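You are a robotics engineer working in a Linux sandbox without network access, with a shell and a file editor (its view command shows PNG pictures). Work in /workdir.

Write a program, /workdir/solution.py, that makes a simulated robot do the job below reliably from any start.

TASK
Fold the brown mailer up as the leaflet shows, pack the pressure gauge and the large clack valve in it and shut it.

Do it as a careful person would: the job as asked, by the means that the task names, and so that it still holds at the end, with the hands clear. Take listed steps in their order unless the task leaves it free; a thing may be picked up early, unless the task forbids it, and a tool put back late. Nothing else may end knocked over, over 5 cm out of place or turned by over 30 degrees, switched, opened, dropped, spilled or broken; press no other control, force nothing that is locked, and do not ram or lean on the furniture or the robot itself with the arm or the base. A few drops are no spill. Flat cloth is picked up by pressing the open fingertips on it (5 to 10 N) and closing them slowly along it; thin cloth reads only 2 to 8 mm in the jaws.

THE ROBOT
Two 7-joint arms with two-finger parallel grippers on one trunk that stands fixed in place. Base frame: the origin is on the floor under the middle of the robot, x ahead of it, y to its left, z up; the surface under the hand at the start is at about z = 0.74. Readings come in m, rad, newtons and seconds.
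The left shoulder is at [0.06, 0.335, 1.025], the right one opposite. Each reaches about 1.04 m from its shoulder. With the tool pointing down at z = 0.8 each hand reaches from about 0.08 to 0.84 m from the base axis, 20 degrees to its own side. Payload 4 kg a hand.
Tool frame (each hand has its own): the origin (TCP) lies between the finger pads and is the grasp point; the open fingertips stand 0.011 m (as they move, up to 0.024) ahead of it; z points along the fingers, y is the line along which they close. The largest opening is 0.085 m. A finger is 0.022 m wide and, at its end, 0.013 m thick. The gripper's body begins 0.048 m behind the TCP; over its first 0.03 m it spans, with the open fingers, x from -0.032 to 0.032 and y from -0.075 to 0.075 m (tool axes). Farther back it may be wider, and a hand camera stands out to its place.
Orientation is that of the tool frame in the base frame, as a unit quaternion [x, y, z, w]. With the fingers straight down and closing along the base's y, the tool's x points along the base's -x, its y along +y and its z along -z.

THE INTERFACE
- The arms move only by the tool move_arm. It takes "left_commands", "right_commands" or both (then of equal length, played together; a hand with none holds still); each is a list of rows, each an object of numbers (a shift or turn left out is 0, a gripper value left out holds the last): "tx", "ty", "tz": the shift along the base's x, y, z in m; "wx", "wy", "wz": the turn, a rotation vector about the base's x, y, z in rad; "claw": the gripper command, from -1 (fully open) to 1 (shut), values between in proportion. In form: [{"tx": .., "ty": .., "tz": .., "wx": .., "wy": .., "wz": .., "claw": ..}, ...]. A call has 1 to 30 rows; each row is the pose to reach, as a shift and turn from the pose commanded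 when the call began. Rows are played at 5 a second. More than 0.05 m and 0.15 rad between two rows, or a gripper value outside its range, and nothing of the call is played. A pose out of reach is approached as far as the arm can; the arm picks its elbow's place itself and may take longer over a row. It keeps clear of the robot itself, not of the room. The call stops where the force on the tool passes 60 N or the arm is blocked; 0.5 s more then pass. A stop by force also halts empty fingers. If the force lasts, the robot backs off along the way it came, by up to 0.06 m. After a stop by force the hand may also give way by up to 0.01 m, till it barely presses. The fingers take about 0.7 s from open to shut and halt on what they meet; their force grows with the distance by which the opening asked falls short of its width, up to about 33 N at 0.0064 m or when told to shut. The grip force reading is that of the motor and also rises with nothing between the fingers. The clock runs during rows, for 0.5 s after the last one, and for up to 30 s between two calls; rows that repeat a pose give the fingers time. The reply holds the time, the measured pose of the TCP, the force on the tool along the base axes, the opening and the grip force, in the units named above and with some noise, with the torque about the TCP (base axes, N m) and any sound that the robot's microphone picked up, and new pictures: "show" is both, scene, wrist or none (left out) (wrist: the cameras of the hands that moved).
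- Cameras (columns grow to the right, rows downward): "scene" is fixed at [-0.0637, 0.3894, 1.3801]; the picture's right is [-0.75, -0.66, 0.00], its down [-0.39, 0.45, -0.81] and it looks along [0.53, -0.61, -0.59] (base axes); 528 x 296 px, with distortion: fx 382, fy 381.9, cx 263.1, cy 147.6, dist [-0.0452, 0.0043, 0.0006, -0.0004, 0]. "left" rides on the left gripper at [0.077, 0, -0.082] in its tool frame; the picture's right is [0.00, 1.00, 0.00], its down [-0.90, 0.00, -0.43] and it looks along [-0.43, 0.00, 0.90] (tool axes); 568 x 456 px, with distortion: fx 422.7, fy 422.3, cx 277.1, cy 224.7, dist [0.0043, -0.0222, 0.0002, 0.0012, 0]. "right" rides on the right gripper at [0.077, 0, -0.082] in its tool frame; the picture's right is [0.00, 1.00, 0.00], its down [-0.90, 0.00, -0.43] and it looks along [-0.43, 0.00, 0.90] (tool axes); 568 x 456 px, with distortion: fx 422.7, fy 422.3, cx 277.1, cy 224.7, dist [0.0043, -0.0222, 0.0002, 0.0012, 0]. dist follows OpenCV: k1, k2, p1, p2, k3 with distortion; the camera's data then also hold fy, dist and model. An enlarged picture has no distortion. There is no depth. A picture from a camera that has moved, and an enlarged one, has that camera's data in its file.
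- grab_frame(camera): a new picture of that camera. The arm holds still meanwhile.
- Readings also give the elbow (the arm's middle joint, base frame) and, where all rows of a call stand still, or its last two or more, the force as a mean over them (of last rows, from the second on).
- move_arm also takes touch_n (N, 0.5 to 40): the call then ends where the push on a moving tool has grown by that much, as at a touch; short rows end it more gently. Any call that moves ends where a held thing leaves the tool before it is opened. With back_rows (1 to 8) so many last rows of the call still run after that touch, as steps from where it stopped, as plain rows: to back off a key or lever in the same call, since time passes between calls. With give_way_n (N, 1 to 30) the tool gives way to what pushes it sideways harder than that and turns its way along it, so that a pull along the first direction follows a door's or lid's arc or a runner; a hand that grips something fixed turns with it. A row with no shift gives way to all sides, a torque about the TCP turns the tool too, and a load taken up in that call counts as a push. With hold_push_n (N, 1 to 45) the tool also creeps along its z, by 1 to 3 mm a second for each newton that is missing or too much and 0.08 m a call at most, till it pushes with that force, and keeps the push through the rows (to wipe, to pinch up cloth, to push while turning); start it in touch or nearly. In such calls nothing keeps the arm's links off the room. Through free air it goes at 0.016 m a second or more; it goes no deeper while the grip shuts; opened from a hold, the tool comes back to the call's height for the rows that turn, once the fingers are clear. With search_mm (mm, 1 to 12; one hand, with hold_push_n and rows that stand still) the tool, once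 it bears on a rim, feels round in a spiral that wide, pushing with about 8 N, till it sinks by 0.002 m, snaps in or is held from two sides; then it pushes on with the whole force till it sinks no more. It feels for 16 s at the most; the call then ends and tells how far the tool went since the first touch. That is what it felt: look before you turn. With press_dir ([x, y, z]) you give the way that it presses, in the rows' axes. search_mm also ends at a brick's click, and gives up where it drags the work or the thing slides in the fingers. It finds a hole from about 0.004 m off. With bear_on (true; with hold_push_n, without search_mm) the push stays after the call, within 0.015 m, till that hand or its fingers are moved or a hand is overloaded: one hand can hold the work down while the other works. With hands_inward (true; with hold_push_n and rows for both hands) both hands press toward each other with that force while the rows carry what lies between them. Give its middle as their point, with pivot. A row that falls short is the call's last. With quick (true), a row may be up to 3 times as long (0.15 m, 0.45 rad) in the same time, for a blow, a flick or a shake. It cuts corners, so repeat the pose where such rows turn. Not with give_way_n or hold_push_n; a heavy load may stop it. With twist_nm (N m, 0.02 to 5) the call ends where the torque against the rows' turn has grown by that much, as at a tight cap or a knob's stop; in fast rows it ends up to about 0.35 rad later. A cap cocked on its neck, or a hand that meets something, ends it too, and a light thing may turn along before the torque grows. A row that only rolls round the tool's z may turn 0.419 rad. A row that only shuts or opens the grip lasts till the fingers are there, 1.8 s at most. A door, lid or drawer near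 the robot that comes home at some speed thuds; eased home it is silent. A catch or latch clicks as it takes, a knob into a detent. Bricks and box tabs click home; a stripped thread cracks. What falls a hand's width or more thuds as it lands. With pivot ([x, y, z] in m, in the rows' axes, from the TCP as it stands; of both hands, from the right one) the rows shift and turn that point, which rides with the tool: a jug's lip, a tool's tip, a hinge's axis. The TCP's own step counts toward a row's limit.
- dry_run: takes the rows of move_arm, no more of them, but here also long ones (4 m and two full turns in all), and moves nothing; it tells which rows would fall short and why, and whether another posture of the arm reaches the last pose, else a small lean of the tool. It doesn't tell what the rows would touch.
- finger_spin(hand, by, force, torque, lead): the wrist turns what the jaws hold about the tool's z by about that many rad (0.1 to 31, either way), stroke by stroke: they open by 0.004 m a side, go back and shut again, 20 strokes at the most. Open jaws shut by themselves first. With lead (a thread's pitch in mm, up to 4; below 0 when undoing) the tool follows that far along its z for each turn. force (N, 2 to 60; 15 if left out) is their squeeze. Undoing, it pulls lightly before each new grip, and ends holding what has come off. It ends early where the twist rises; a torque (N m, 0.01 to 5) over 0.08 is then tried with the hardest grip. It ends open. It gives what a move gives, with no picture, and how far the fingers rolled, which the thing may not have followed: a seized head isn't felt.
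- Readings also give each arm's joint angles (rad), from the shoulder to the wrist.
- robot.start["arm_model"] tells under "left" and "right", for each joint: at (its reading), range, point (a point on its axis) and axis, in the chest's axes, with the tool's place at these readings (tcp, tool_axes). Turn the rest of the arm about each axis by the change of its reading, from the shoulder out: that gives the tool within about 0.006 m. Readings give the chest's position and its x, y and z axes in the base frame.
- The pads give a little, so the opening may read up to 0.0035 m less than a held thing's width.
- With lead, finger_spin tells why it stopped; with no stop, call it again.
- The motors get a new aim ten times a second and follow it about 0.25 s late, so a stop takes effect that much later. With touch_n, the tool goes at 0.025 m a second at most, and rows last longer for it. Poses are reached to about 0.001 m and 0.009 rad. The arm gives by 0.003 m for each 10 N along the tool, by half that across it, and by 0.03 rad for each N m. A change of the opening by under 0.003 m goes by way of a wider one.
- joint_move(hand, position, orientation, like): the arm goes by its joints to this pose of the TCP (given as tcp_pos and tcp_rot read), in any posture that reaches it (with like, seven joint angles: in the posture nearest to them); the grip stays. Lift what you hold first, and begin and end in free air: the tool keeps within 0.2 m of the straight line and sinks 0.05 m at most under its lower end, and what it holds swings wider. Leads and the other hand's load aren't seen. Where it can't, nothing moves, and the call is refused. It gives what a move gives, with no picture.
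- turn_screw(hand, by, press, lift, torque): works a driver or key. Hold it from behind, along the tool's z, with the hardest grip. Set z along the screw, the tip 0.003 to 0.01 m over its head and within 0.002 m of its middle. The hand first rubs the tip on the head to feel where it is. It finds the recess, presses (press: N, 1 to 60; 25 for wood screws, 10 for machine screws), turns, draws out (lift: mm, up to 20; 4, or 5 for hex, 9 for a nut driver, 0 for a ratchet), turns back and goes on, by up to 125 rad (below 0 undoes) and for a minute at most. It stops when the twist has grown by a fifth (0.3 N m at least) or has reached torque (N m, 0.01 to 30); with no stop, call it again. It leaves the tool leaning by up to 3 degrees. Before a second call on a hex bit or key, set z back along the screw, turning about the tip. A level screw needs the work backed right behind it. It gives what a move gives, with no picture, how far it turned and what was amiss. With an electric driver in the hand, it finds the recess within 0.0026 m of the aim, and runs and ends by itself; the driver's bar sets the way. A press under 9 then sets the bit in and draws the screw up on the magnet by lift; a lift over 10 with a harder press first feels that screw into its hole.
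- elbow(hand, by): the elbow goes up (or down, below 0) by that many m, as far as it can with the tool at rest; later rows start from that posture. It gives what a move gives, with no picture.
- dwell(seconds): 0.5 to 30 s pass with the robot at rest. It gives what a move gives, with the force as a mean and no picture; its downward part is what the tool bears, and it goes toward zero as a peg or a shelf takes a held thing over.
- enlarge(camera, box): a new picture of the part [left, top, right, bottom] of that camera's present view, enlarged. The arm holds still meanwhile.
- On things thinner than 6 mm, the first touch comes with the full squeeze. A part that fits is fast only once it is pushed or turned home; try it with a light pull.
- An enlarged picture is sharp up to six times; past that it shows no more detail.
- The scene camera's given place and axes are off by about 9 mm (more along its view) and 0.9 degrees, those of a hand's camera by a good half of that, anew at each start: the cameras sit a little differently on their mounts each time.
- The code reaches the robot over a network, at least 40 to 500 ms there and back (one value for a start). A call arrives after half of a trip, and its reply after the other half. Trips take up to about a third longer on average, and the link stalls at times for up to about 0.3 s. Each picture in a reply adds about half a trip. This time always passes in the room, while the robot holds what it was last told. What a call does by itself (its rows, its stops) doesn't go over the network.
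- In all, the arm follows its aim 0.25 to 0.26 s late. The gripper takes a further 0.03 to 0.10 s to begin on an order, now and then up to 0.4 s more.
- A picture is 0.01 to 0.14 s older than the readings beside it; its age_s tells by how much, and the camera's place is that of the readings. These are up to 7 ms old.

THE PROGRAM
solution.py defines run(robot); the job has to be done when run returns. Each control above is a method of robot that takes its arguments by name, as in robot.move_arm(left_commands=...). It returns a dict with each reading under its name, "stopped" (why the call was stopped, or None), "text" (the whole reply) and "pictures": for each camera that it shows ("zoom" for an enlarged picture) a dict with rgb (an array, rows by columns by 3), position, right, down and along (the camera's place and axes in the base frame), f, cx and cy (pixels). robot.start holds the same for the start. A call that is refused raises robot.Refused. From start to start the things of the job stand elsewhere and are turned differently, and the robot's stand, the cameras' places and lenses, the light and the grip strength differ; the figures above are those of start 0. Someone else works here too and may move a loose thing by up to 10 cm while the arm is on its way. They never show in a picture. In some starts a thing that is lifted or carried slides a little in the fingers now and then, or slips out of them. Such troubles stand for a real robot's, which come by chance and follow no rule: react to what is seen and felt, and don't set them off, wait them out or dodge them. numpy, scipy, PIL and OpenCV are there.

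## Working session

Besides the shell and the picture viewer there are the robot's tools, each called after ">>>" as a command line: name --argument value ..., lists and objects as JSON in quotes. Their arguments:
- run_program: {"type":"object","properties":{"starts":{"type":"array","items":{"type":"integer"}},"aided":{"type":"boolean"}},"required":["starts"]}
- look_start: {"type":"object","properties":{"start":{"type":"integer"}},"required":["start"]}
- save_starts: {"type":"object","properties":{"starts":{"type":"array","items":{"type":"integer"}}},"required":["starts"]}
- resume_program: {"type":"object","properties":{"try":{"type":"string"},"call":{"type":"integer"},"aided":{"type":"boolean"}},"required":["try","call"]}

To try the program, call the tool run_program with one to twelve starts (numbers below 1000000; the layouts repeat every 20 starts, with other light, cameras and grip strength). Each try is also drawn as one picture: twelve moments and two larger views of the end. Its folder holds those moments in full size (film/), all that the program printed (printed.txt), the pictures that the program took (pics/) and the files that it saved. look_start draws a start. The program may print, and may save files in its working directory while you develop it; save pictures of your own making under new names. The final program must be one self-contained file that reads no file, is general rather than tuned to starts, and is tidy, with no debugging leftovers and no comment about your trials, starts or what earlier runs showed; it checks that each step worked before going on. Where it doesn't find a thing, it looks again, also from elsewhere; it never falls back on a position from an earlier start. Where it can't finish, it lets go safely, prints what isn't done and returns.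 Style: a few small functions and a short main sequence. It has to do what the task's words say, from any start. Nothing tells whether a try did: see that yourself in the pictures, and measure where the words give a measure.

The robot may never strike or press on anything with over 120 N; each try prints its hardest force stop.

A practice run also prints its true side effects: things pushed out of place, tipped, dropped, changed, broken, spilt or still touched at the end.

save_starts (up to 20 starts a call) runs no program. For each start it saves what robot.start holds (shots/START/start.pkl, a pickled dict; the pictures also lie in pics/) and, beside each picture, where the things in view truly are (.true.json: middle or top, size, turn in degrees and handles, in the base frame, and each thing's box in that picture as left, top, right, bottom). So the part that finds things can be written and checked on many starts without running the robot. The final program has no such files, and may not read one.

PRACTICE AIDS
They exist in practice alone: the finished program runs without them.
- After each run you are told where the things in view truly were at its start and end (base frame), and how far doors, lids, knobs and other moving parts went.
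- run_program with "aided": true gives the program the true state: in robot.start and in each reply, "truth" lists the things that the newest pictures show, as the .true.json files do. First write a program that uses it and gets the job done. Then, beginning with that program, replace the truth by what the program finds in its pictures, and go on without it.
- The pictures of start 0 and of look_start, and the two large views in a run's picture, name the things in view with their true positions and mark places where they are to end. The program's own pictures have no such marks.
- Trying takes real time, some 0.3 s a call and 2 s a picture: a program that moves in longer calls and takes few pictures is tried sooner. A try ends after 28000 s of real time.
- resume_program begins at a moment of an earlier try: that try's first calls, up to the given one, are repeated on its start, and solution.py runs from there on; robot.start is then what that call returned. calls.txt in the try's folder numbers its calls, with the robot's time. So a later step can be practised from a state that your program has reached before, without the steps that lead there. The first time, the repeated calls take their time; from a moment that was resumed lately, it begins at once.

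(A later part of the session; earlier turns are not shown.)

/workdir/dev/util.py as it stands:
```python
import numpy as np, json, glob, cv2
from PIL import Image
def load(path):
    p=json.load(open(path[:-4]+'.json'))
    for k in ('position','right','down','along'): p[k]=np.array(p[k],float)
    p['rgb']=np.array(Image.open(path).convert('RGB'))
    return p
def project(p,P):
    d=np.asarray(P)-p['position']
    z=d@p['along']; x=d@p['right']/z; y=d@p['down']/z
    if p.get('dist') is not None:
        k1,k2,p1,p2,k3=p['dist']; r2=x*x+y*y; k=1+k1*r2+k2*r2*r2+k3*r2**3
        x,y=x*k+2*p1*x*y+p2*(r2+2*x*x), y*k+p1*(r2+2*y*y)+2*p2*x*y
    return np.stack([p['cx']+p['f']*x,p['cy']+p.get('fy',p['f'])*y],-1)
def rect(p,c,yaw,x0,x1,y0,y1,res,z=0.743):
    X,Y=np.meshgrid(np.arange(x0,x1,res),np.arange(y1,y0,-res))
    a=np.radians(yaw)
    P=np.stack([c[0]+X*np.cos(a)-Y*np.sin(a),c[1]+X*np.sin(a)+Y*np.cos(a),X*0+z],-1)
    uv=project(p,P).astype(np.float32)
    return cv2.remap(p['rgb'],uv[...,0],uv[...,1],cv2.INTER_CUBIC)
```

View /workdir/my/a.png

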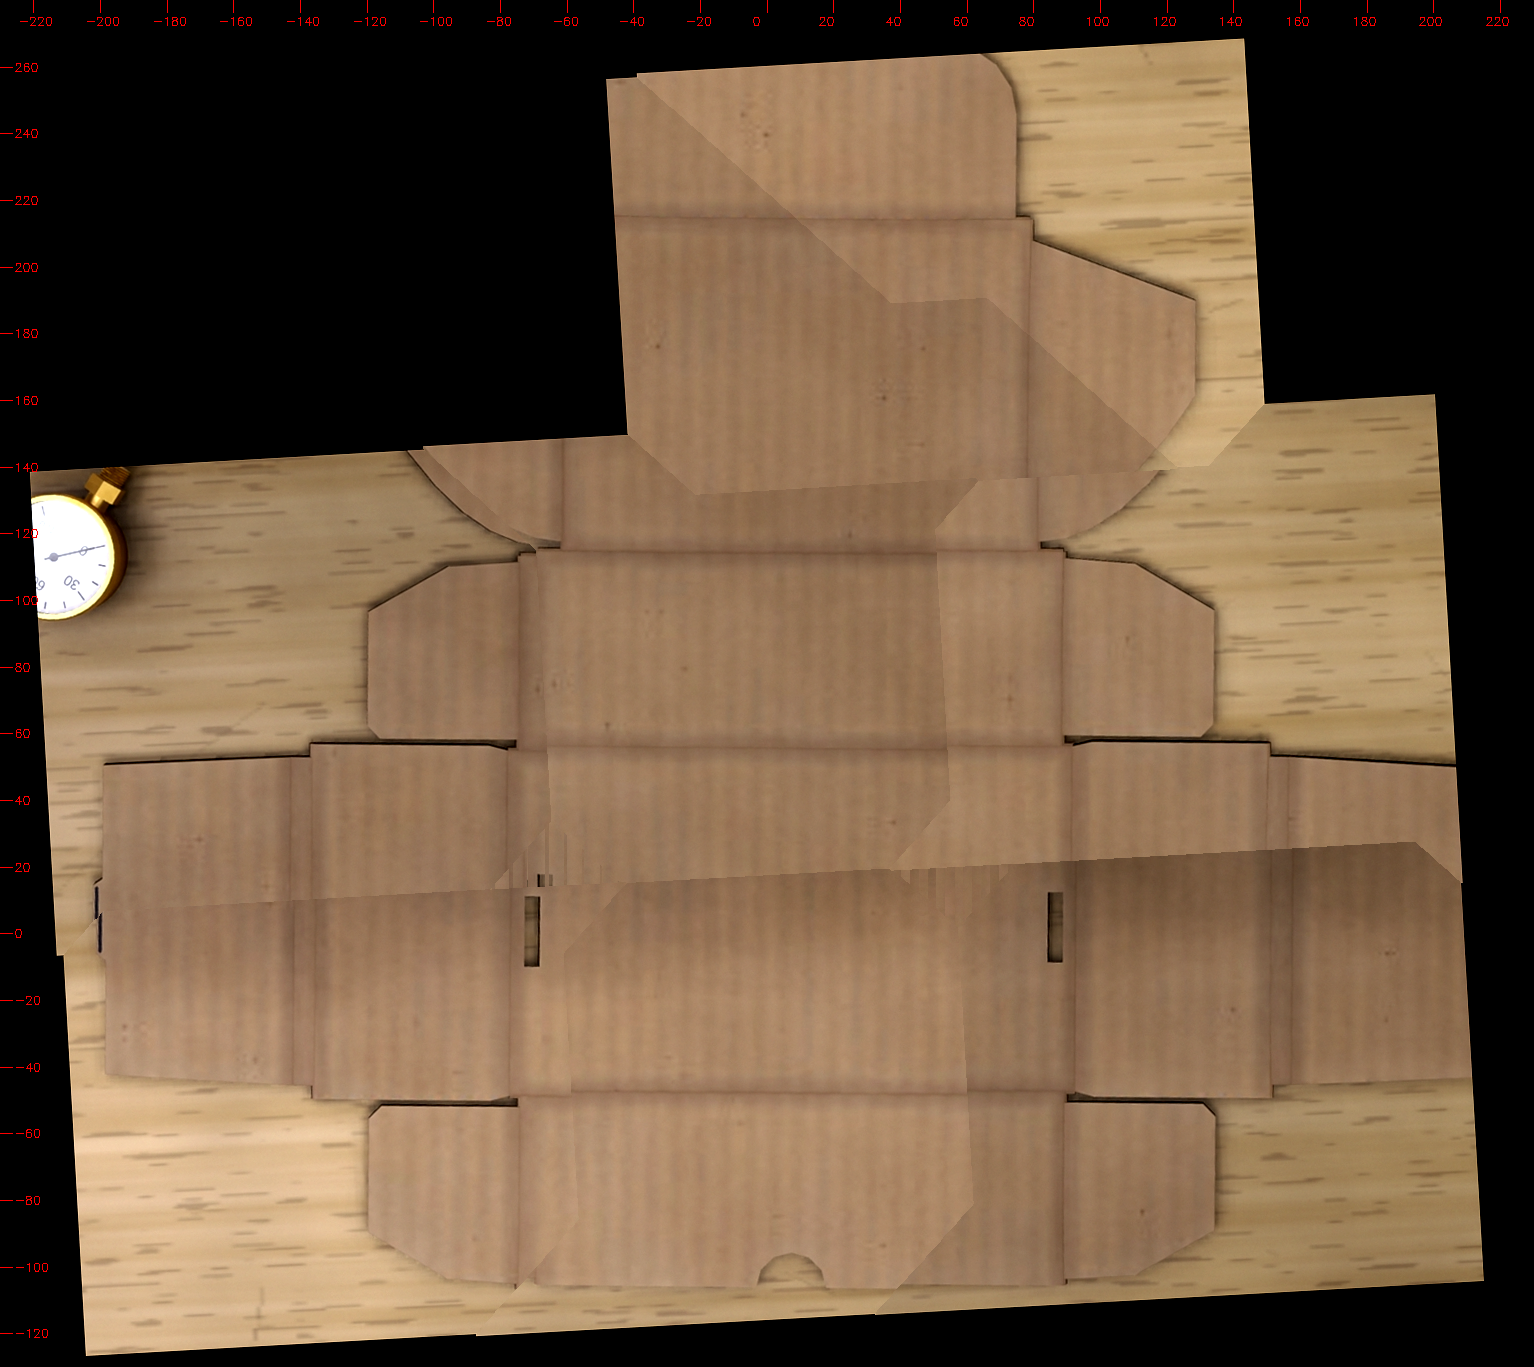

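```bash
cd /workdir; for f in runs/003_start0/pics/*zoom.json; do cut -c1-60 $f; echo; done; cat runs/003_start0/calls.txt | tr '\n' ';'; cat runs/003_start0/printed.txt | head
```

```text
{"position": [0.3709, -0.2697, 0.9993], "right": [0.0011, 1.

{"position": [0.3711, -0.1498, 0.9989], "right": [0.0013, 1.

{"position": [0.3719, -0.0325, 0.9987], "right": [0.001, 1.0

{"position": [0.4922, -0.0307, 0.9986], "right": [0.0013, 1.

{"position": [0.4928, -0.1497, 1.0009], "right": [0.0016, 1.

{"position": [0.4911, -0.2698, 1.0009], "right": [0.0015, 1.

{"position": [0.599, -0.2214, 0.9987], "right": [-0.0003, 1.

{"position": [0.5979, -0.212, 0.9984], "right": [-0.0001, 1.

1 2.4 s move_arm;2 3.4 s dwell;3 3.5 s enlarge;4 5.1 s move_arm;5 6.1 s dwell;6 6.2 s enlarge;7 7.4 s move_arm;8 8.5 s dwell;9 8.5 s enlarge;10 10.6 s move_arm;11 11.6 s dwell;12 11.7 s enlarge;13 12.9 s move_arm;14 14.0 s dwell;15 14.0 s enlarge;16 15.4 s move_arm;17 16.5 s dwell;18 16.6 s enlarge;19 20.4 s move_arm;20 21.5 s dwell;21 21.5 s enlarge;22 22.3 s move_arm;23 23.4 s dwell;24 23.5 s enlarge;{'name': 'brown mailer', 'centre': [0.368, -0.149, 0.741], 'size': [0.166, 0.103, 0.003], 'yaw': -93.0, 'tilt': 0, 'foot_top_z': [0.74, 0.743]}
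Traceback (most recent call last):
  File "solution.py", line 42, in run
    print(r['truth'][0]); print(r['taken'])
                                ~^^^^^^^^^
KeyError: 'taken'
```

View /workdir/runs/003_start0/film.png

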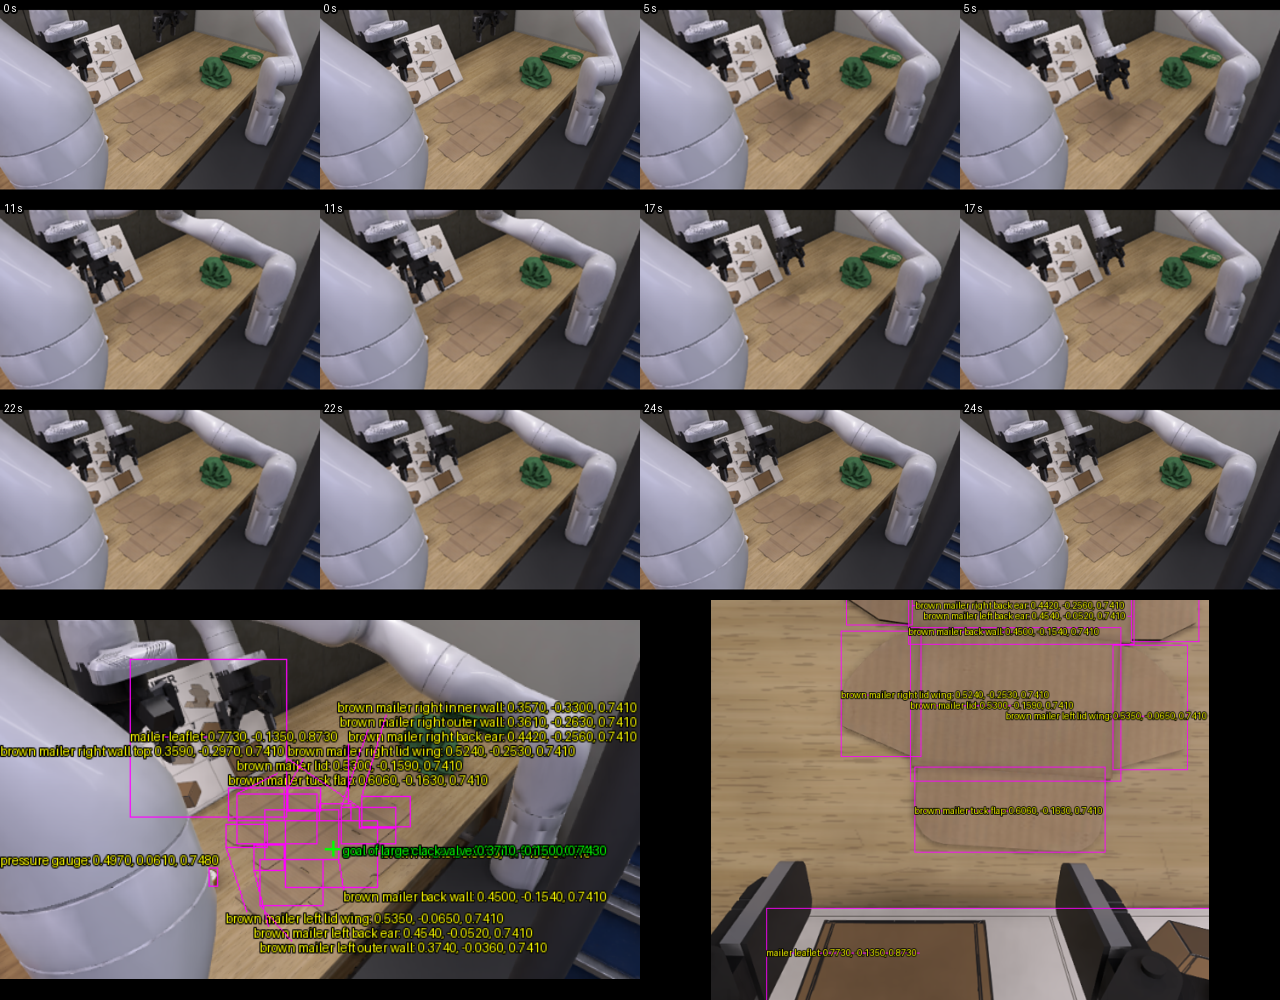

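```bash
cd /workdir; cat > dev/base.py <<'EOF'
import numpy as np, pickle, time
from scipy.spatial.transform import Rotation as Rot
from PIL import Image
np.set_printoptions(precision=4, suppress=True, linewidth=160)
DOWN=Rot.from_quat([0,1,0,0])
TIP=0.024
HANDS=('left','right')
def rv(x=0,y=0,z=0): return Rot.from_rotvec(np.radians([x,y,z]))
SHORT={'front wall':'F','back wall':'B','lid':'L','tuck flap':'T'}
for sd in ('left','right'):
    for k,v in {'front ear':'fe','back ear':'be','outer wall':'o','wall top':'t','inner wall':'i','lid wing':'w'}.items(): SHORT[sd+' '+k]=sd[0]+v
class Rig:
    """poses are in the box frame once frame is set; point = TCP + off in tool axes"""
    def __init__(s,robot):
        s.robot=robot; s.last=robot.start
        s.cmd={}; s.sync(); s.n=0
        s.o=np.zeros(3); s.Rb=Rot.identity()
    def sync(s,hs=HANDS):
        for h in hs:
            s.cmd[h]=(np.array(s.last[h+'_tcp_pos']),Rot.from_quat(s.last[h+'_tcp_rot']))
    def frame(s,x,y,yaw,z=0.74):
        s.o=np.array([x,y,z]); s.Rb=rv(z=yaw)
    def world(s,p,R,off=(0,0,TIP)):
        Rw=s.Rb*R
        return s.o+s.Rb.apply(np.array(p,float))-Rw.apply(off),Rw
    def local(s,h,off=(0,0,TIP),cmd=False):
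        p,R=s.cmd[h] if cmd else (np.array(s.last[h+'_tcp_pos']),Rot.from_quat(s.last[h+'_tcp_rot']))
        return s.Rb.inv().apply(p+R.apply(off)-s.o),s.Rb.inv()*R
    def play(s,paths,step=0.04,turn=0.13,**kw):
        """paths: hand -> list of (p,R,claw) world poses, equal lengths"""
        seq={h:[] for h in paths}; prev={h:s.cmd[h] for h in paths}
        for i in range(len(next(iter(paths.values())))):
            n=1
            for h in paths:
                p,R,c=paths[h][i]
                n=max(n,int(np.ceil(max(np.linalg.norm(p-prev[h][0])/step,(R*prev[h][1].inv()).magnitude()/turn))))
            for h in paths:
                p,R,c=paths[h][i]; p0,R0=prev[h]; w=(R*R0.inv()).as_rotvec()
                seq[h]+=[(p0+(p-p0)*k/n,Rot.from_rotvec(w*k/n)*R0,c) for k in range(1,n+1)]
                prev[h]=(p,R)
        N=len(next(iter(seq.values())))
        for a in range(0,N,30):
            args={}
            for h in seq:
                p0,R0=s.cmd[h]; rows=[]
                for p,R,c in seq[h][a:a+30]:
                    row=dict(zip(('tx','ty','tz','wx','wy','wz'),map(float,np.r_[p-p0,(R*R0.inv()).as_rotvec()])))
                    if c is not None: row['claw']=float(c)
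                    rows.append(row)
                args[h+'_commands']=rows
            r=s.last=s.robot.move_arm(**args,**kw); s.n+=1
            for h in seq: s.cmd[h]=seq[h][a:a+30][-1][:2]
            extra=[l for l in r['text'].split('\n') if not l.startswith(('time','left_','right_','chest','left joints','right joints'))]
            if extra: print('   TEXT',extra)
            if r['stopped']:
                print('   stopped:',r['stopped']); s.sync(list(seq)); break
            for h in seq:
                e=np.linalg.norm(np.array(r[h+'_tcp_pos'])-s.cmd[h][0])
                if e>0.008: print('   SHORT',h,round(e,4)); s.sync([h])
        return r
    def path(s,h,pts,off=(0,0,TIP),claw=None,**kw):
        return s.play({h:[(*s.world(q[0],q[1],off),q[2] if len(q)>2 else claw) for q in pts]},**kw)
    def go(s,h,p,R=None,off=(0,0,TIP),claw=None,**kw):
        if R is None: R=s.local(h,cmd=True)[1]
        return s.path(h,[(p,R)],off,claw,**kw)
    def rel(s,h,d,**kw):
        p,R=s.local(h,cmd=True)
        return s.go(h,p+np.array(d),R,**kw)
    def force(s,h): return s.Rb.inv().apply(s.last[h+'_ft_force'])
    def say(s,tag,h=None,off=(0,0,TIP)):
        t='%s t=%.0f'%(tag,s.last['time'])
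        for k in ([h] if h else HANDS):
            t+=' %s p=%s f=%s'%(k[0],np.round(s.local(k,off)[0]*1000,1),np.round(s.force(k),1))
        print(t,s.angles())
    def angles(s,r=None):
        T=(r or s.last).get('truth') or []
        t=' '.join('%s=%.0f'%(SHORT[x['name'][13:]],x['now']) for x in sorted(T,key=lambda x:x['name']) if x['name'][13:] in SHORT and abs(x['now'])>0.6)
        for x in T:
            if x['name']=='brown mailer': t+=' box=%s yaw %s tilt %s'%(np.round(s.Rb.inv().apply(np.array(x['centre'])-s.o)*1000),x['yaw'],x['tilt'])
        return t
    def true_frame(s,T):
        P={'front wall':((0,-0.0515),(0,-0.0815)),'back wall':((0,0.0515),(0,0.082)),'lid':((0,0.112),(0,0.162)),'tuck flap':((0,0.211),(0,0.238))}
        for sd,k in (('left',-1),('right',1)):
            P[sd+' outer wall']=((k*0.084,0),(k*0.114,0)); P[sd+' wall top']=((k*0.1445,0),(k*0.1475,0)); P[sd+' inner wall']=((k*0.151,0),(k*0.1805,0))
        A=[];B=[]
        for x in T:
            if x['name']=='brown mailer': A.append((0,0));B.append(x['centre'][:2])
            n=x['name'][13:]
            if n in P and abs(x['now'])<1: A+=list(P[n]);B+=[x['pivot'][:2],x['centre'][:2]]
        A=np.array(A)@[1,1j];B=np.array(B)@[1,1j]
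        r=np.sum((B-B.mean())*np.conj(A-A.mean())); r/=abs(r); c=B.mean()-r*A.mean()
        print('true frame',c,np.degrees(np.angle(r)),len(A),np.abs(B-c-r*A).max())
        s.frame(c.real,c.imag,np.degrees(np.angle(r)))
    def zoom(s,p,half=0.16,cam='scene'):
        c=s.robot.start['pictures']['scene'] if not hasattr(s,'scene') else s.scene
        d=s.o+s.Rb.apply(p)-c['position']; z=d@c['along']
        u,v=c['cx']+c['f']*(d@c['right'])/z,c['cy']+c['f']*(d@c['down'])/z; w=c['f']*half/z; h=w*296/528
        u=np.clip(u,w,528-w); v=np.clip(v,h,296-h)
        r=s.robot.enlarge(camera=cam,box=[int(u-w),int(v-h),int(u+w),int(v+h)]); s.n+=1
        return r
def tool(spin=0,lx=0,ly=0):
    """box frame; spin 0: camera toward the box's front (-Y); lx, ly: lean of the wrist toward +X, +Y"""
    return rv(x=-ly,y=lx)*rv(z=90+spin)*DOWN
EOF
cat > dev/e2.py <<'EOF'
def run(robot):
    g=Rig(robot); g.true_frame(robot.start['truth'])
    RL=tool(0,-30,0); RR=tool(0)
    g.go('left',[-0.06,0.02,0.2],RL,claw=1); g.go('left',[-0.06,0.02,0.025]); g.say('above','left')
    g.rel('left',[0,0,-0.03],touch_n=10); g.say('touch','left')
    g.go('right',[0.05,-0.135,0.1],RR,claw=1); g.go('right',[0.05,-0.135,0.015]);g.say('above')
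    g.rel('right',[0,0,-0.025],touch_n=2,step=0.002); g.say('table','right')
    g.rel('right',[0,0,0.0]); g.say('rest','right')
    for i in range(4):
        g.rel('right',[0,0,0.0004]); g.say('up','right')
        if g.force('right')[2]<1: break
    g.zoom([0,-0.08,0.02],0.12)
    g.rel('right',[0,0.025,0],touch_n=3,step=0.002); g.say('edge')
    g.rel('right',[0,0,0.0]); g.say('rest')
    p0=g.local('right',cmd=True)[0]
    L=0.058
    for a in (5,10,15,20,30,40,50):
        a=np.radians(a)
        g.go('right',p0+[0,L*(1-np.cos(a))+0.0005,L*np.sin(a)],step=0.004)
        r=g.zoom([0,-0.08,0.02],0.12); g.say('lift %.0f'%np.degrees(a)); print('      ',g.angles(r))
    g.rel('right',[0,-0.04,0]); r=g.zoom([0,-0.08,0.02],0.12); print('released',g.angles(r))
    g.last=robot.dwell(seconds=10); g.say('10s')
EOF
cat dev/base.py dev/e2.py > solution.py; cat > dev/sheet.py <<'EOF'
import sys,glob,os
from PIL import Image,ImageDraw
def sheet(fs,out='my/a.png',cols=3,w=528):
    ims=[Image.open(f).convert('RGB') for f in fs]
    ims=[i.resize((w,int(i.height*w/i.width))) for i in ims]
    h=max(i.height for i in ims)
    S=Image.new('RGB',(w*cols,h*((len(ims)+cols-1)//cols)))
    for k,(i,f) in enumerate(zip(ims,fs)):
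        ImageDraw.Draw(i).text((3,3),os.path.basename(f),fill=(255,255,0)); S.paste(i,(w*(k%cols),h*(k//cols)))
    S.save(out)
if __name__=='__main__':
    run=sorted(glob.glob('runs/*'))[-1] if sys.argv[1]=='-' else glob.glob('runs/'+sys.argv[1]+'*')[0]
    fs=[f for f in sorted(glob.glob(run+'/pics/*'+(sys.argv[2] if len(sys.argv)>2 else 'zoom')+'*.png')) if '/000_' not in f]
    if len(sys.argv)>3: fs=eval('fs['+sys.argv[3]+']')
    print(run,len(fs)); sheet(fs,cols=int(sys.argv[4]) if len(sys.argv)>4 else 3)
EOF
```

```text
(no output)
```

>>> run_program --starts '[10]' --aided true

```text
start 10: the program ran to its end; ended at 41 s after 28 calls; force stops 0; side effects: mailer is still touched; picture: runs/004_start10/film.png
truly, at the start (base frame, m): brown mailer middle [0.492, -0.15, 0.741], turned -96.0 degrees; pressure gauge middle [0.338, 0.173, 0.748], turned 37.0 degrees; brown mailer inside top [0.496, -0.151, 0.743], turned -96.0 degrees; large clack valve middle [0.559, 0.204, 0.749], turned -147.0 degrees; brown mailer back wall middle [0.574, -0.158, 0.741], turned to -0.0 degrees (shut 90.0, open 0.0); whistle bowl middle [0.577, 0.395, 0.799], turned -90.0 degrees; brown mailer right outer wall middle [0.481, -0.264, 0.741], turned to -0.0 degrees (shut 90.0, open 0.0); brown mailer right back ear middle [0.562, -0.26, 0.741], turned to 0.0 degrees (shut 90.0, open 0.0); whistle disc middle [0.509, 0.393, 0.758], turned -90.0 degrees; brown mailer front wall middle [0.411, -0.142, 0.741], turned to 0.0 degrees (shut 90.0, open 0.0); brown mailer right wall top middle [0.478, -0.298, 0.741], turned to -0.0 degrees (shut 90.0, open 0.0); brown mailer right front ear middle [0.402, -0.244, 0.741], turned to -0.0 degrees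 (shut 90.0, open 0.0); brown mailer right inner wall middle [0.474, -0.33, 0.741], turned to -0.0 degrees (shut 90.0, open 0.0); brown mailer left inner wall middle [0.51, 0.03, 0.741], turned to -0.0 degrees (shut 90.0, open 0.0); brown mailer lid middle [0.654, -0.166, 0.741], turned to -0.0 degrees (shut 90.0, open 0.0); brown mailer right lid wing middle [0.645, -0.26, 0.741], turned to 0.0 degrees (shut 90.0, open 0.0)
truly, at the end (base frame, m): brown mailer middle [0.504, -0.152, 0.741], turned -93.0 degrees; brown mailer inside top [0.508, -0.152, 0.743], turned -93.0 degrees; large clack valve middle [0.559, 0.204, 0.749], turned -147.0 degrees; brown mailer left outer wall middle [0.51, -0.038, 0.742], turned to 0.0 degrees (shut 90.0, open 0.0); brown mailer left back ear middle [0.59, -0.053, 0.742], turned to 0.0 degrees (shut 90.0, open 0.0); brown mailer left wall top middle [0.511, -0.004, 0.742], turned to -0.0 degrees (shut 90.0, open 0.0); brown mailer front wall middle [0.422, -0.148, 0.742], turned to 0.0 degrees (shut 90.0, open 0.0); brown mailer left front ear middle [0.429, -0.045, 0.742], turned to 0.0 degrees (shut 90.0, open 0.0); brown mailer back wall middle [0.586, -0.156, 0.741], turned to 0.0 degrees (shut 90.0, open 0.0); brown mailer right front ear middle [0.418, -0.25, 0.742], turned to 0.0 degrees (shut 90.0, open 0.0); brown mailer left inner wall middle [0.513, 0.029, 0.742], turned to -0.0 degrees (shut 90.0, open 0.0); brown mailer left lid wing middle [0.671, -0.066, 0.742], turned to 0.0 degrees (shut 90.0, open 0.0); brown mailer lid middle [0.666, -0.16, 0.741], turned to -0.0 degrees (shut 90.0, open 0.0); brown mailer right outer wall middle [0.498, -0.266, 0.742], turned to 0.0 degrees (shut 90.0, open 0.0); brown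 mailer right wall top middle [0.496, -0.299, 0.742], turned to -0.0 degrees (shut 90.0, open 0.0); brown mailer right back ear middle [0.579, -0.258, 0.742], turned to 0.0 degrees (shut 90.0, open 0.0)
truly, parts that move: brown mailer back wall turns from 90 (shut) to 0 (open) degrees: -0 at the start, -0 to -0 on the way, 0 at the end; brown mailer right outer wall turns from 90 (shut) to 0 (open) degrees: -0 at the start, -0 to -0 on the way, 0 at the end; brown mailer right back ear turns from 90 (shut) to 0 (open) degrees: 0 at the start, 0 to 0 on the way, 0 at the end; brown mailer front wall turns from 90 (shut) to 0 (open) degrees: 0 at the start, 0 to 0 on the way, 0 at the end; brown mailer right wall top turns from 90 (shut) to 0 (open) degrees: -0 at the start, -0 to -0 on the way, -0 at the end; brown mailer right front ear turns from 90 (shut) to 0 (open) degrees: -0 at the start, -0 to -0 on the way, 0 at the end; brown mailer right inner wall turns from 90 (shut) to 0 (open) degrees: -0 at the start, -0 to -0 on the way, -0 at the end; brown mailer left inner wall turns from 90 (shut) to 0 (open) degrees: -0 at the start, -0 to -0 on the way, -0 at the end
.2  2.4]  box=[ 1. -0.  1.] yaw -96.0 tilt 0
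above t=10 l p=[-60.1  20.4   6.7] f=[-1.3 -0.2  2. ] r p=[  49.6 -135.    15.3] f=[0.2 0.  0. ]  box=[ 1. -0.  1.] yaw -96.0 tilt 0
   TEXT ["stopped in row 10 (right hand): the force on the tool changed by as much as was asked; the commanded pose now lies on the row's line, as far along as the tool got"]
   stopped: stopped in row 10 (right hand): the force on the tool changed by as much as was asked; the commanded pose now lies on the row's line, as far along as the tool got
table t=13 r p=[  50.2 -135.3   -0.3] f=[-0.5  0.4  0.6]  box=[ 1. -0.  1.] yaw -96.0 tilt 0
rest t=14 r p=[  50.1 -135.2   -0.3] f=[ 0.5 -0.3 -1. ]  box=[ 1. -0.  1.] yaw -96.0 tilt 0
up t=14 r p=[  50.1 -135.1   -0.3] f=[-0.1  0.3  0.4]  box=[ 1. -0.  1.] yaw -96.0 tilt 0
edge t=18 l p=[-60.3  20.4   6.9] f=[0.5 0.9 0.2] r p=[  49.6 -110.     0.6] f=[ 0.8 -0.9 -0.3]  box=[ 1. 12.  2.] yaw -93.0 tilt 0
rest t=19 l p=[-60.2  20.5   6.9] f=[-0.9  0.8  0.7] r p=[  49.6 -110.     0.5] f=[ 0.7 -0.4  0.1]  box=[ 1. 12.  1.] yaw -93.0 tilt 0
lift 5 t=20 l p=[-60.2  20.4   6.9] f=[-0.6 -0.6  0.3] r p=[  49.9 -109.3    5.4] f=[-0.4  0.5  0.5]  box=[ 1. 12.  1.] yaw -93.0 tilt 0
        box=[ 1. 12.  1.] yaw -93.0 tilt 0
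lift 10 t=21 l p=[-60.2  20.4   6.9] f=[-0.8  0.4  1. ] r p=[  50.2 -108.1   10.3] f=[-0.3  0.4  0.3]  box=[ 1. 12.  1.] yaw -93.0 tilt 0
        box=[ 1. 12.  1.] yaw -93.0 tilt 0
lift 15 t=23 l p=[-60.2  20.4   6.9] f=[0.2 0.7 1. ] r p=[  50.  -107.7   15.3] f=[-0.7 -0.3  1.1]  box=[ 1. 12.  1.] yaw -93.0 tilt 0
        box=[ 1. 12.  1.] yaw -93.0 tilt 0
lift 20 t=24 l p=[-60.2  20.4   6.9] f=[-0.7  0.5 -0.3] r p=[  50.1 -106.    20.2] f=[ 0.2  1.  -0.1]  box=[ 1. 12.  1.] yaw -93.0 tilt 0
        box=[ 1. 12.  1.] yaw -93.0 tilt 0
lift 30 t=25 l p=[-60.2  20.4   6.9] f=[ 0.5 -0.1 -0.1] r p=[  50.6 -102.    29.9] f=[1.6 0.6 0.1]  box=[ 1. 12.  1.] yaw -93.0 tilt 0
        box=[ 1. 12.  1.] yaw -93.0 tilt 0
lift 40 t=27 l p=[-60.2  20.4   6.9] f=[ 0.  -0.4  0.6] r p=[ 50.3 -95.5  38.1] f=[-0.6  0.1 -0.1]  box=[ 1. 12.  1.] yaw -93.0 tilt 0
        box=[ 1. 12.  1.] yaw -93.0 tilt 0
lift 50 t=28 l p=[-60.2  20.4   6.9] f=[0.7 0.6 0.6] r p=[ 49.5 -89.2  44.4] f=[-0.4 -0.9 -0.3]  box=[ 1. 12.  1.] yaw -93.0 tilt 0
        box=[ 1. 12.  1.] yaw -93.0 tilt 0
released  box=[ 1. 12.  1.] yaw -93.0 tilt 0
10s t=40 l p=[-60.1  20.4   6.9] f=[-0.2 -0.6  0.5] r p=[  49.8 -128.1   44.4] f=[-0.6 -0.4 -0.3]  box=[ 1. 12.  1.] yaw -93.0 tilt 0
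```

```bash
cd /workdir; cat $(ls -d runs/* | tail -1)/printed.txt | head -24; python3 dev/sheet.py -
```

```text
true frame (0.4921993396746248-0.15015950559330143j) -95.64057765259457 15 0.0010960014050211701
above t=5 l p=[-60.   19.9  25.6] f=[ 0.3  0.2 -0.8]  box=[-0. -0.  1.] yaw -96.0 tilt 0
   TEXT ["stopped in row 1 (left hand): the force on the tool changed by as much as was asked; the commanded pose now lies on the row's line, as far along as the tool got"]
   stopped: stopped in row 1 (left hand): the force on the tool changed by as much as was asked; the commanded pose now lies on the row's line, as far along as the tool got
touch t=7 l p=[-60.1  20.4   6.7] f=[-0.6 -0.2  2.4]  box=[ 1. -0.  1.] yaw -96.0 tilt 0
above t=10 l p=[-60.1  20.4   6.7] f=[-1.3 -0.2  2. ] r p=[  49.6 -135.    15.3] f=[0.2 0.  0. ]  box=[ 1. -0.  1.] yaw -96.0 tilt 0
   TEXT ["stopped in row 10 (right hand): the force on the tool changed by as much as was asked; the commanded pose now lies on the row's line, as far along as the tool got"]
   stopped: stopped in row 10 (right hand): the force on the tool changed by as much as was asked; the commanded pose now lies on the row's line, as far along as the tool got
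table t=13 r p=[  50.2 -135.3   -0.3] f=[-0.5  0.4  0.6]  box=[ 1. -0.  1.] yaw -96.0 tilt 0
rest t=14 r p=[  50.1 -135.2   -0.3] f=[ 0.5 -0.3 -1. ]  box=[ 1. -0.  1.] yaw -96.0 tilt 0
up t=14 r p=[  50.1 -135.1   -0.3] f=[-0.1  0.3  0.4]  box=[ 1. -0.  1.] yaw -96.0 tilt 0
edge t=18 l p=[-60.3  20.4   6.9] f=[0.5 0.9 0.2] r p=[  49.6 -110.     0.6] f=[ 0.8 -0.9 -0.3]  box=[ 1. 12.  2.] yaw -93.0 tilt 0
rest t=19 l p=[-60.2  20.5   6.9] f=[-0.9  0.8  0.7] r p=[  49.6 -110.     0.5] f=[ 0.7 -0.4  0.1]  box=[ 1. 12.  1.] yaw -93.0 tilt 0
lift 5 t=20 l p=[-60.2  20.4   6.9] f=[-0.6 -0.6  0.3] r p=[  49.9 -109.3    5.4] f=[-0.4  0.5  0.5]  box=[ 1. 12.  1.] yaw -93.0 tilt 0
        box=[ 1. 12.  1.] yaw -93.0 tilt 0
lift 10 t=21 l p=[-60.2  20.4   6.9] f=[-0.8  0.4  1. ] r p=[  50.2 -108.1   10.3] f=[-0.3  0.4  0.3]  box=[ 1. 12.  1.] yaw -93.0 tilt 0
        box=[ 1. 12.  1.] yaw -93.0 tilt 0
lift 15 t=23 l p=[-60.2  20.4   6.9] f=[0.2 0.7 1. ] r p=[  50.  -107.7   15.3] f=[-0.7 -0.3  1.1]  box=[ 1. 12.  1.] yaw -93.0 tilt 0
        box=[ 1. 12.  1.] yaw -93.0 tilt 0
lift 20 t=24 l p=[-60.2  20.4   6.9] f=[-0.7  0.5 -0.3] r p=[  50.1 -106.    20.2] f=[ 0.2  1.  -0.1]  box=[ 1. 12.  1.] yaw -93.0 tilt 0
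        box=[ 1. 12.  1.] yaw -93.0 tilt 0
lift 30 t=25 l p=[-60.2  20.4   6.9] f=[ 0.5 -0.1 -0.1] r p=[  50.6 -102.    29.9] f=[1.6 0.6 0.1]  box=[ 1. 12.  1.] yaw -93.0 tilt 0
        box=[ 1. 12.  1.] yaw -93.0 tilt 0
lift 40 t=27 l p=[-60.2  20.4   6.9] f=[ 0.  -0.4  0.6] r p=[ 50.3 -95.5  38.1] f=[-0.6  0.1 -0.1]  box=[ 1. 12.  1.] yaw -93.0 tilt 0
runs/004_start10 9
```

View /workdir/my/a.png

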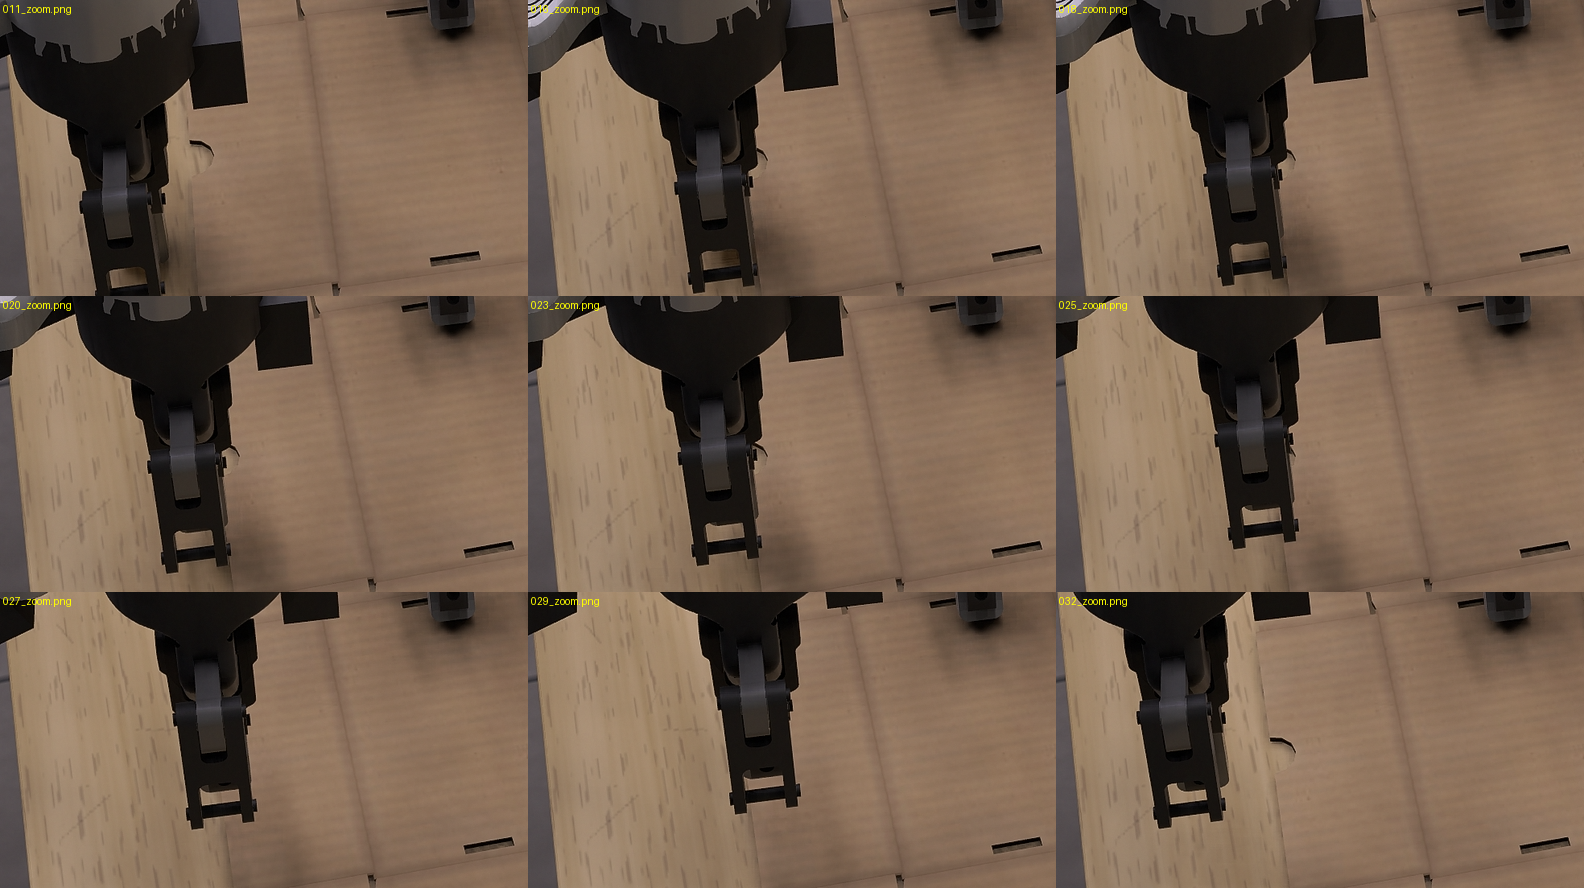

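```bash
cd /workdir; cat > dev/e3.py <<'EOF'
def run(robot):
    g=Rig(robot); Z=(0,0,0)
    RL=rv(y=25.5)*DOWN
    cam=np.array([0.42,-0.02,1.33])
    g.go('left',cam-RL.apply([0.077,0,-0.082])+[0,0.1,0],RL,off=Z)
    out=[]
    for roll in (0,90):
        R=rv(x=90)*rv(z=roll)*DOWN
        g.go('right',[0.36,0.06,0.93],R,off=Z)
        g.go('left',cam-RL.apply([0.077,0,-0.082]),RL,off=Z)
        for c in (-1,0.5,1):
            g.path('right',[([0.36,0.06,0.93],R)]*5,off=Z,claw=c)
            r=robot.enlarge(camera='left',box=[130,40,430,280])
            out.append((r['pictures']['zoom'],g.last['right_tcp_pos'],g.last['right_tcp_rot'],g.last['right_finger_gap']))
            print(g.last['right_finger_gap'])
    pickle.dump(out,open('zooms.pkl','wb'))
EOF
cat dev/base.py dev/e3.py > solution.py
```

```text
(no output)
```

>>> run_program --starts '[10]'

```text
start 10: the program ran to its end; ended at 27 s after 17 calls; force stops 0; side effects: none; picture: runs/005_start10/film.png
truly, at the start (base frame, m): brown mailer middle [0.492, -0.15, 0.741], turned -96.0 degrees; pressure gauge middle [0.338, 0.173, 0.748], turned 37.0 degrees; brown mailer inside top [0.496, -0.151, 0.743], turned -96.0 degrees; large clack valve middle [0.559, 0.204, 0.749], turned -147.0 degrees; brown mailer back wall middle [0.574, -0.158, 0.741], turned to -0.0 degrees (shut 90.0, open 0.0); whistle bowl middle [0.577, 0.395, 0.799], turned -90.0 degrees; brown mailer right outer wall middle [0.481, -0.264, 0.741], turned to -0.0 degrees (shut 90.0, open 0.0); brown mailer right back ear middle [0.562, -0.26, 0.741], turned to 0.0 degrees (shut 90.0, open 0.0); whistle disc middle [0.509, 0.393, 0.758], turned -90.0 degrees; brown mailer front wall middle [0.411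, -0.142, 0.741], turned to 0.0 degrees (shut 90.0, open 0.0); brown mailer right wall top middle [0.478, -0.298, 0.741], turned to -0.0 degrees (shut 90.0, open 0.0); brown mailer right front ear middle [0.402, -0.244, 0.741], turned to -0.0 degrees (shut 90.0, open 0.0); brown mailer right inner wall middle [0.474, -0.33, 0.741], turned to -0.0 degrees (shut 90.0, open 0.0); brown mailer left inner wall middle [0.51, 0.03, 0.741], turned to -0.0 degrees (shut 90.0, open 0.0); brown mailer lid middle [0.654, -0.166, 0.741], turned to -0.0 degrees (shut 90.0, open 0.0); brown mailer right lid wing middle [0.645, -0.26, 0.741], turned to 0.0 degrees (shut 90.0, open 0.0)
truly, at the end (base frame, m): brown mailer middle [0.492, -0.15, 0.741], turned -96.0 degrees; pressure gauge middle [0.338, 0.173, 0.748], turned 37.0 degrees; brown mailer inside top [0.496, -0.151, 0.743], turned -96.0 degrees; large clack valve middle [0.559, 0.204, 0.749], turned -147.0 degrees; brown mailer left front ear middle [0.422, -0.041, 0.741], turned to -0.0 degrees (shut 90.0, open 0.0); brown mailer left inner wall middle [0.51, 0.03, 0.741], turned to -0.0 degrees (shut 90.0, open 0.0); brown mailer left wall top middle [0.507, -0.003, 0.741], turned to -0.0 degrees (shut 90.0, open 0.0); brown mailer left outer wall middle [0.503, -0.037, 0.741], turned to -0.0 degrees (shut 90.0, open 0.0); brown mailer front wall middle [0.411, -0.142, 0.741], turned to 0.0 degrees (shut 90.0, open 0.0); brown mailer left back ear middle [0.582, -0.056, 0.741], turned to 0.0 degrees (shut 90.0, open 0.0); brown mailer back wall middle [0.574, -0.158, 0.741], turned to -0.0 degrees (shut 90.0, open 0.0); brown mailer right front ear middle [0.402, -0.244, 0.741], turned to -0.0 degrees (shut 90.0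, open 0.0); brown mailer left lid wing middle [0.663, -0.073, 0.741], turned to 0.0 degrees (shut 90.0, open 0.0); brown mailer right outer wall middle [0.481, -0.264, 0.741], turned to -0.0 degrees (shut 90.0, open 0.0); whistle disc middle [0.509, 0.393, 0.758], turned -90.0 degrees; brown mailer lid middle [0.654, -0.166, 0.741], turned to -0.0 degrees (shut 90.0, open 0.0)
truly, parts that move: brown mailer back wall turns from 90 (shut) to 0 (open) degrees: -0 at the start, -0 to -0 on the way, -0 at the end; brown mailer right outer wall turns from 90 (shut) to 0 (open) degrees: -0 at the start, -0 to -0 on the way, -0 at the end; brown mailer right back ear turns from 90 (shut) to 0 (open) degrees: 0 at the start, 0 to 0 on the way, 0 at the end; brown mailer front wall turns from 90 (shut) to 0 (open) degrees: 0 at the start, 0 to 0 on the way, 0 at the end; brown mailer right wall top turns from 90 (shut) to 0 (open) degrees: -0 at the start, -0 to -0 on the way, -0 at the end; brown mailer right front ear turns from 90 (shut) to 0 (open) degrees: -0 at the start, -0 to -0 on the way, -0 at the end; brown mailer right inner wall turns from 90 (shut) to 0 (open) degrees: -0 at the start, -0 to -0 on the way, -0 at the end; brown mailer left inner wall turns from 90 (shut) to 0 (open) degrees: -0 at the start, -0 to -0 on the way, -0 at the end
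   TEXT ['left hand out of reach, approached as far as the arm can: row 5 (row 5: joint 6 at its end (1 is at the shoulder); short by 0.01 m and 0.017 rad)']
   SHORT left 0.0883
   TEXT ['left hand out of reach, approached as far as the arm can: row 1 (row 1: joint 6 at its end (1 is at the shoulder); short by 0.03 m and 0.035 rad)']
   SHORT left 0.161
0.0851
0.021
0.0
   TEXT ['right hand out of reach, approached as far as the arm can: row 13 (row 13: joint 6, 7 at its end (1 is at the shoulder); short by 0.001 m and 0.087 rad)']
   TEXT ['left hand out of reach, approached as far as the arm can: row 1 (row 1: joint 6 at its end (1 is at the shoulder); short by 0.022 m and 0.035 rad)']
   SHORT left 0.1514
0.0848
0.021
0.0
```

```bash
cd /workdir; cat > dev/hand_rect.py <<'EOF'
import sys,pickle; sys.path.insert(0,'dev')
from util import *
from scipy.spatial.transform import Rotation as Rot
out=pickle.load(open(sorted(glob.glob('runs/*'))[-1]+'/zooms.pkl','rb'))
ims=[]
res=0.0004
for k,(p,t,q,gap) in enumerate(out):
    R=Rot.from_quat(q)
    A,Z=np.meshgrid(np.arange(-0.1,0.11,res),np.arange(-0.22,0.04,res))
    L=np.stack([A,0*A,Z],-1) if k<3 else np.stack([0*A,A,Z],-1)
    uv=project(p,R.apply(L.reshape(-1,3)).reshape(L.shape)+t).astype(np.float32)
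    im=cv2.remap(p['rgb'],uv[...,0],uv[...,1],cv2.INTER_CUBIC)
    im=(255*(im/255.)**0.5).astype(np.uint8)
    for a in np.arange(-0.1,0.11,0.02):
        u=int(round((a+0.1)/res)); im[::6,u]=(255,0,0); cv2.putText(im,'%d'%round(a*1000),(u-12,12),0,0.35,(255,255,0))
    for z in np.arange(-0.22,0.04,0.02):
        v=int(round((z+0.22)/res)); im[min(v,len(im)-1),::6]=(255,0,0); cv2.putText(im,'%d'%round(z*1000),(0,v),0,0.35,(255,255,0))
    ims.append(im)
Image.fromarray(np.vstack([np.hstack(ims[:3]),np.hstack(ims[3:])])).save('my/a.png')
EOF
python3 dev/hand_rect.py
```

```text
(no output)
```

View /workdir/my/a.png

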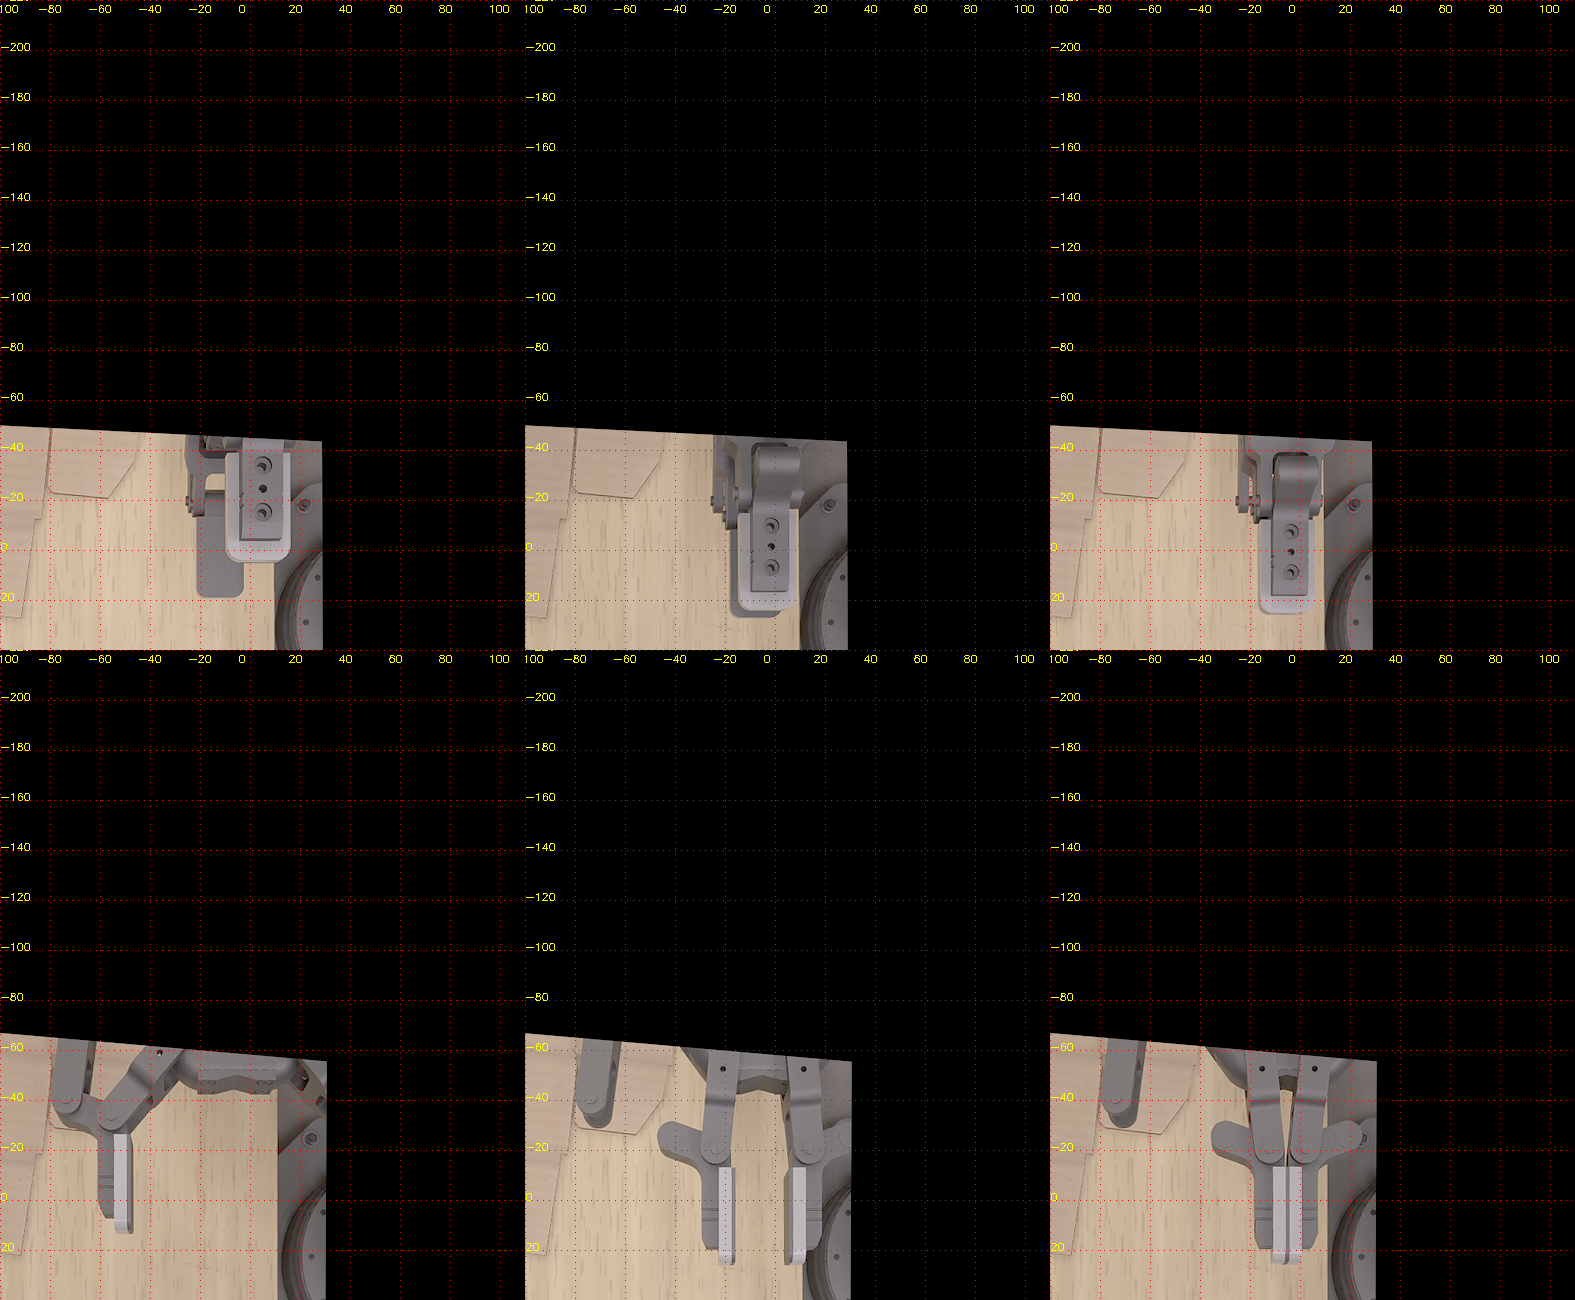

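```bash
cd /workdir; cat > dev/e3.py <<'EOF'
def run(robot):
    g=Rig(robot); Z=(0,0,0)
    RL=DOWN
    c0=np.array([0.52,-0.02,0.88])
    cam=c0-0.45*RL.apply([-0.43,0,0.9])
    g.go('left',cam-RL.apply([0.077,0,-0.082])+[0,0.1,0],RL,off=Z)
    out=[]
    for roll in (0,-90):
        R=rv(y=-25.5)*rv(x=90)*rv(z=roll)*DOWN
        p=c0+[0,0.08,0]
        g.go('right',p,R,off=Z)
        g.go('left',cam-RL.apply([0.077,0,-0.082]),RL,off=Z)
        for c in (-1,0.5,1):
            g.path('right',[(p,R)]*5,off=Z,claw=c)
            r=robot.enlarge(camera='left',box=[130,105,430,345])
            out.append((r['pictures']['zoom'],g.last['right_tcp_pos'],g.last['right_tcp_rot'],g.last['right_finger_gap']))
            print(g.last['right_finger_gap'])
    pickle.dump(out,open('zooms.pkl','wb'))
EOF
cat dev/base.py dev/e3.py > solution.py
```

```text
(no output)
```

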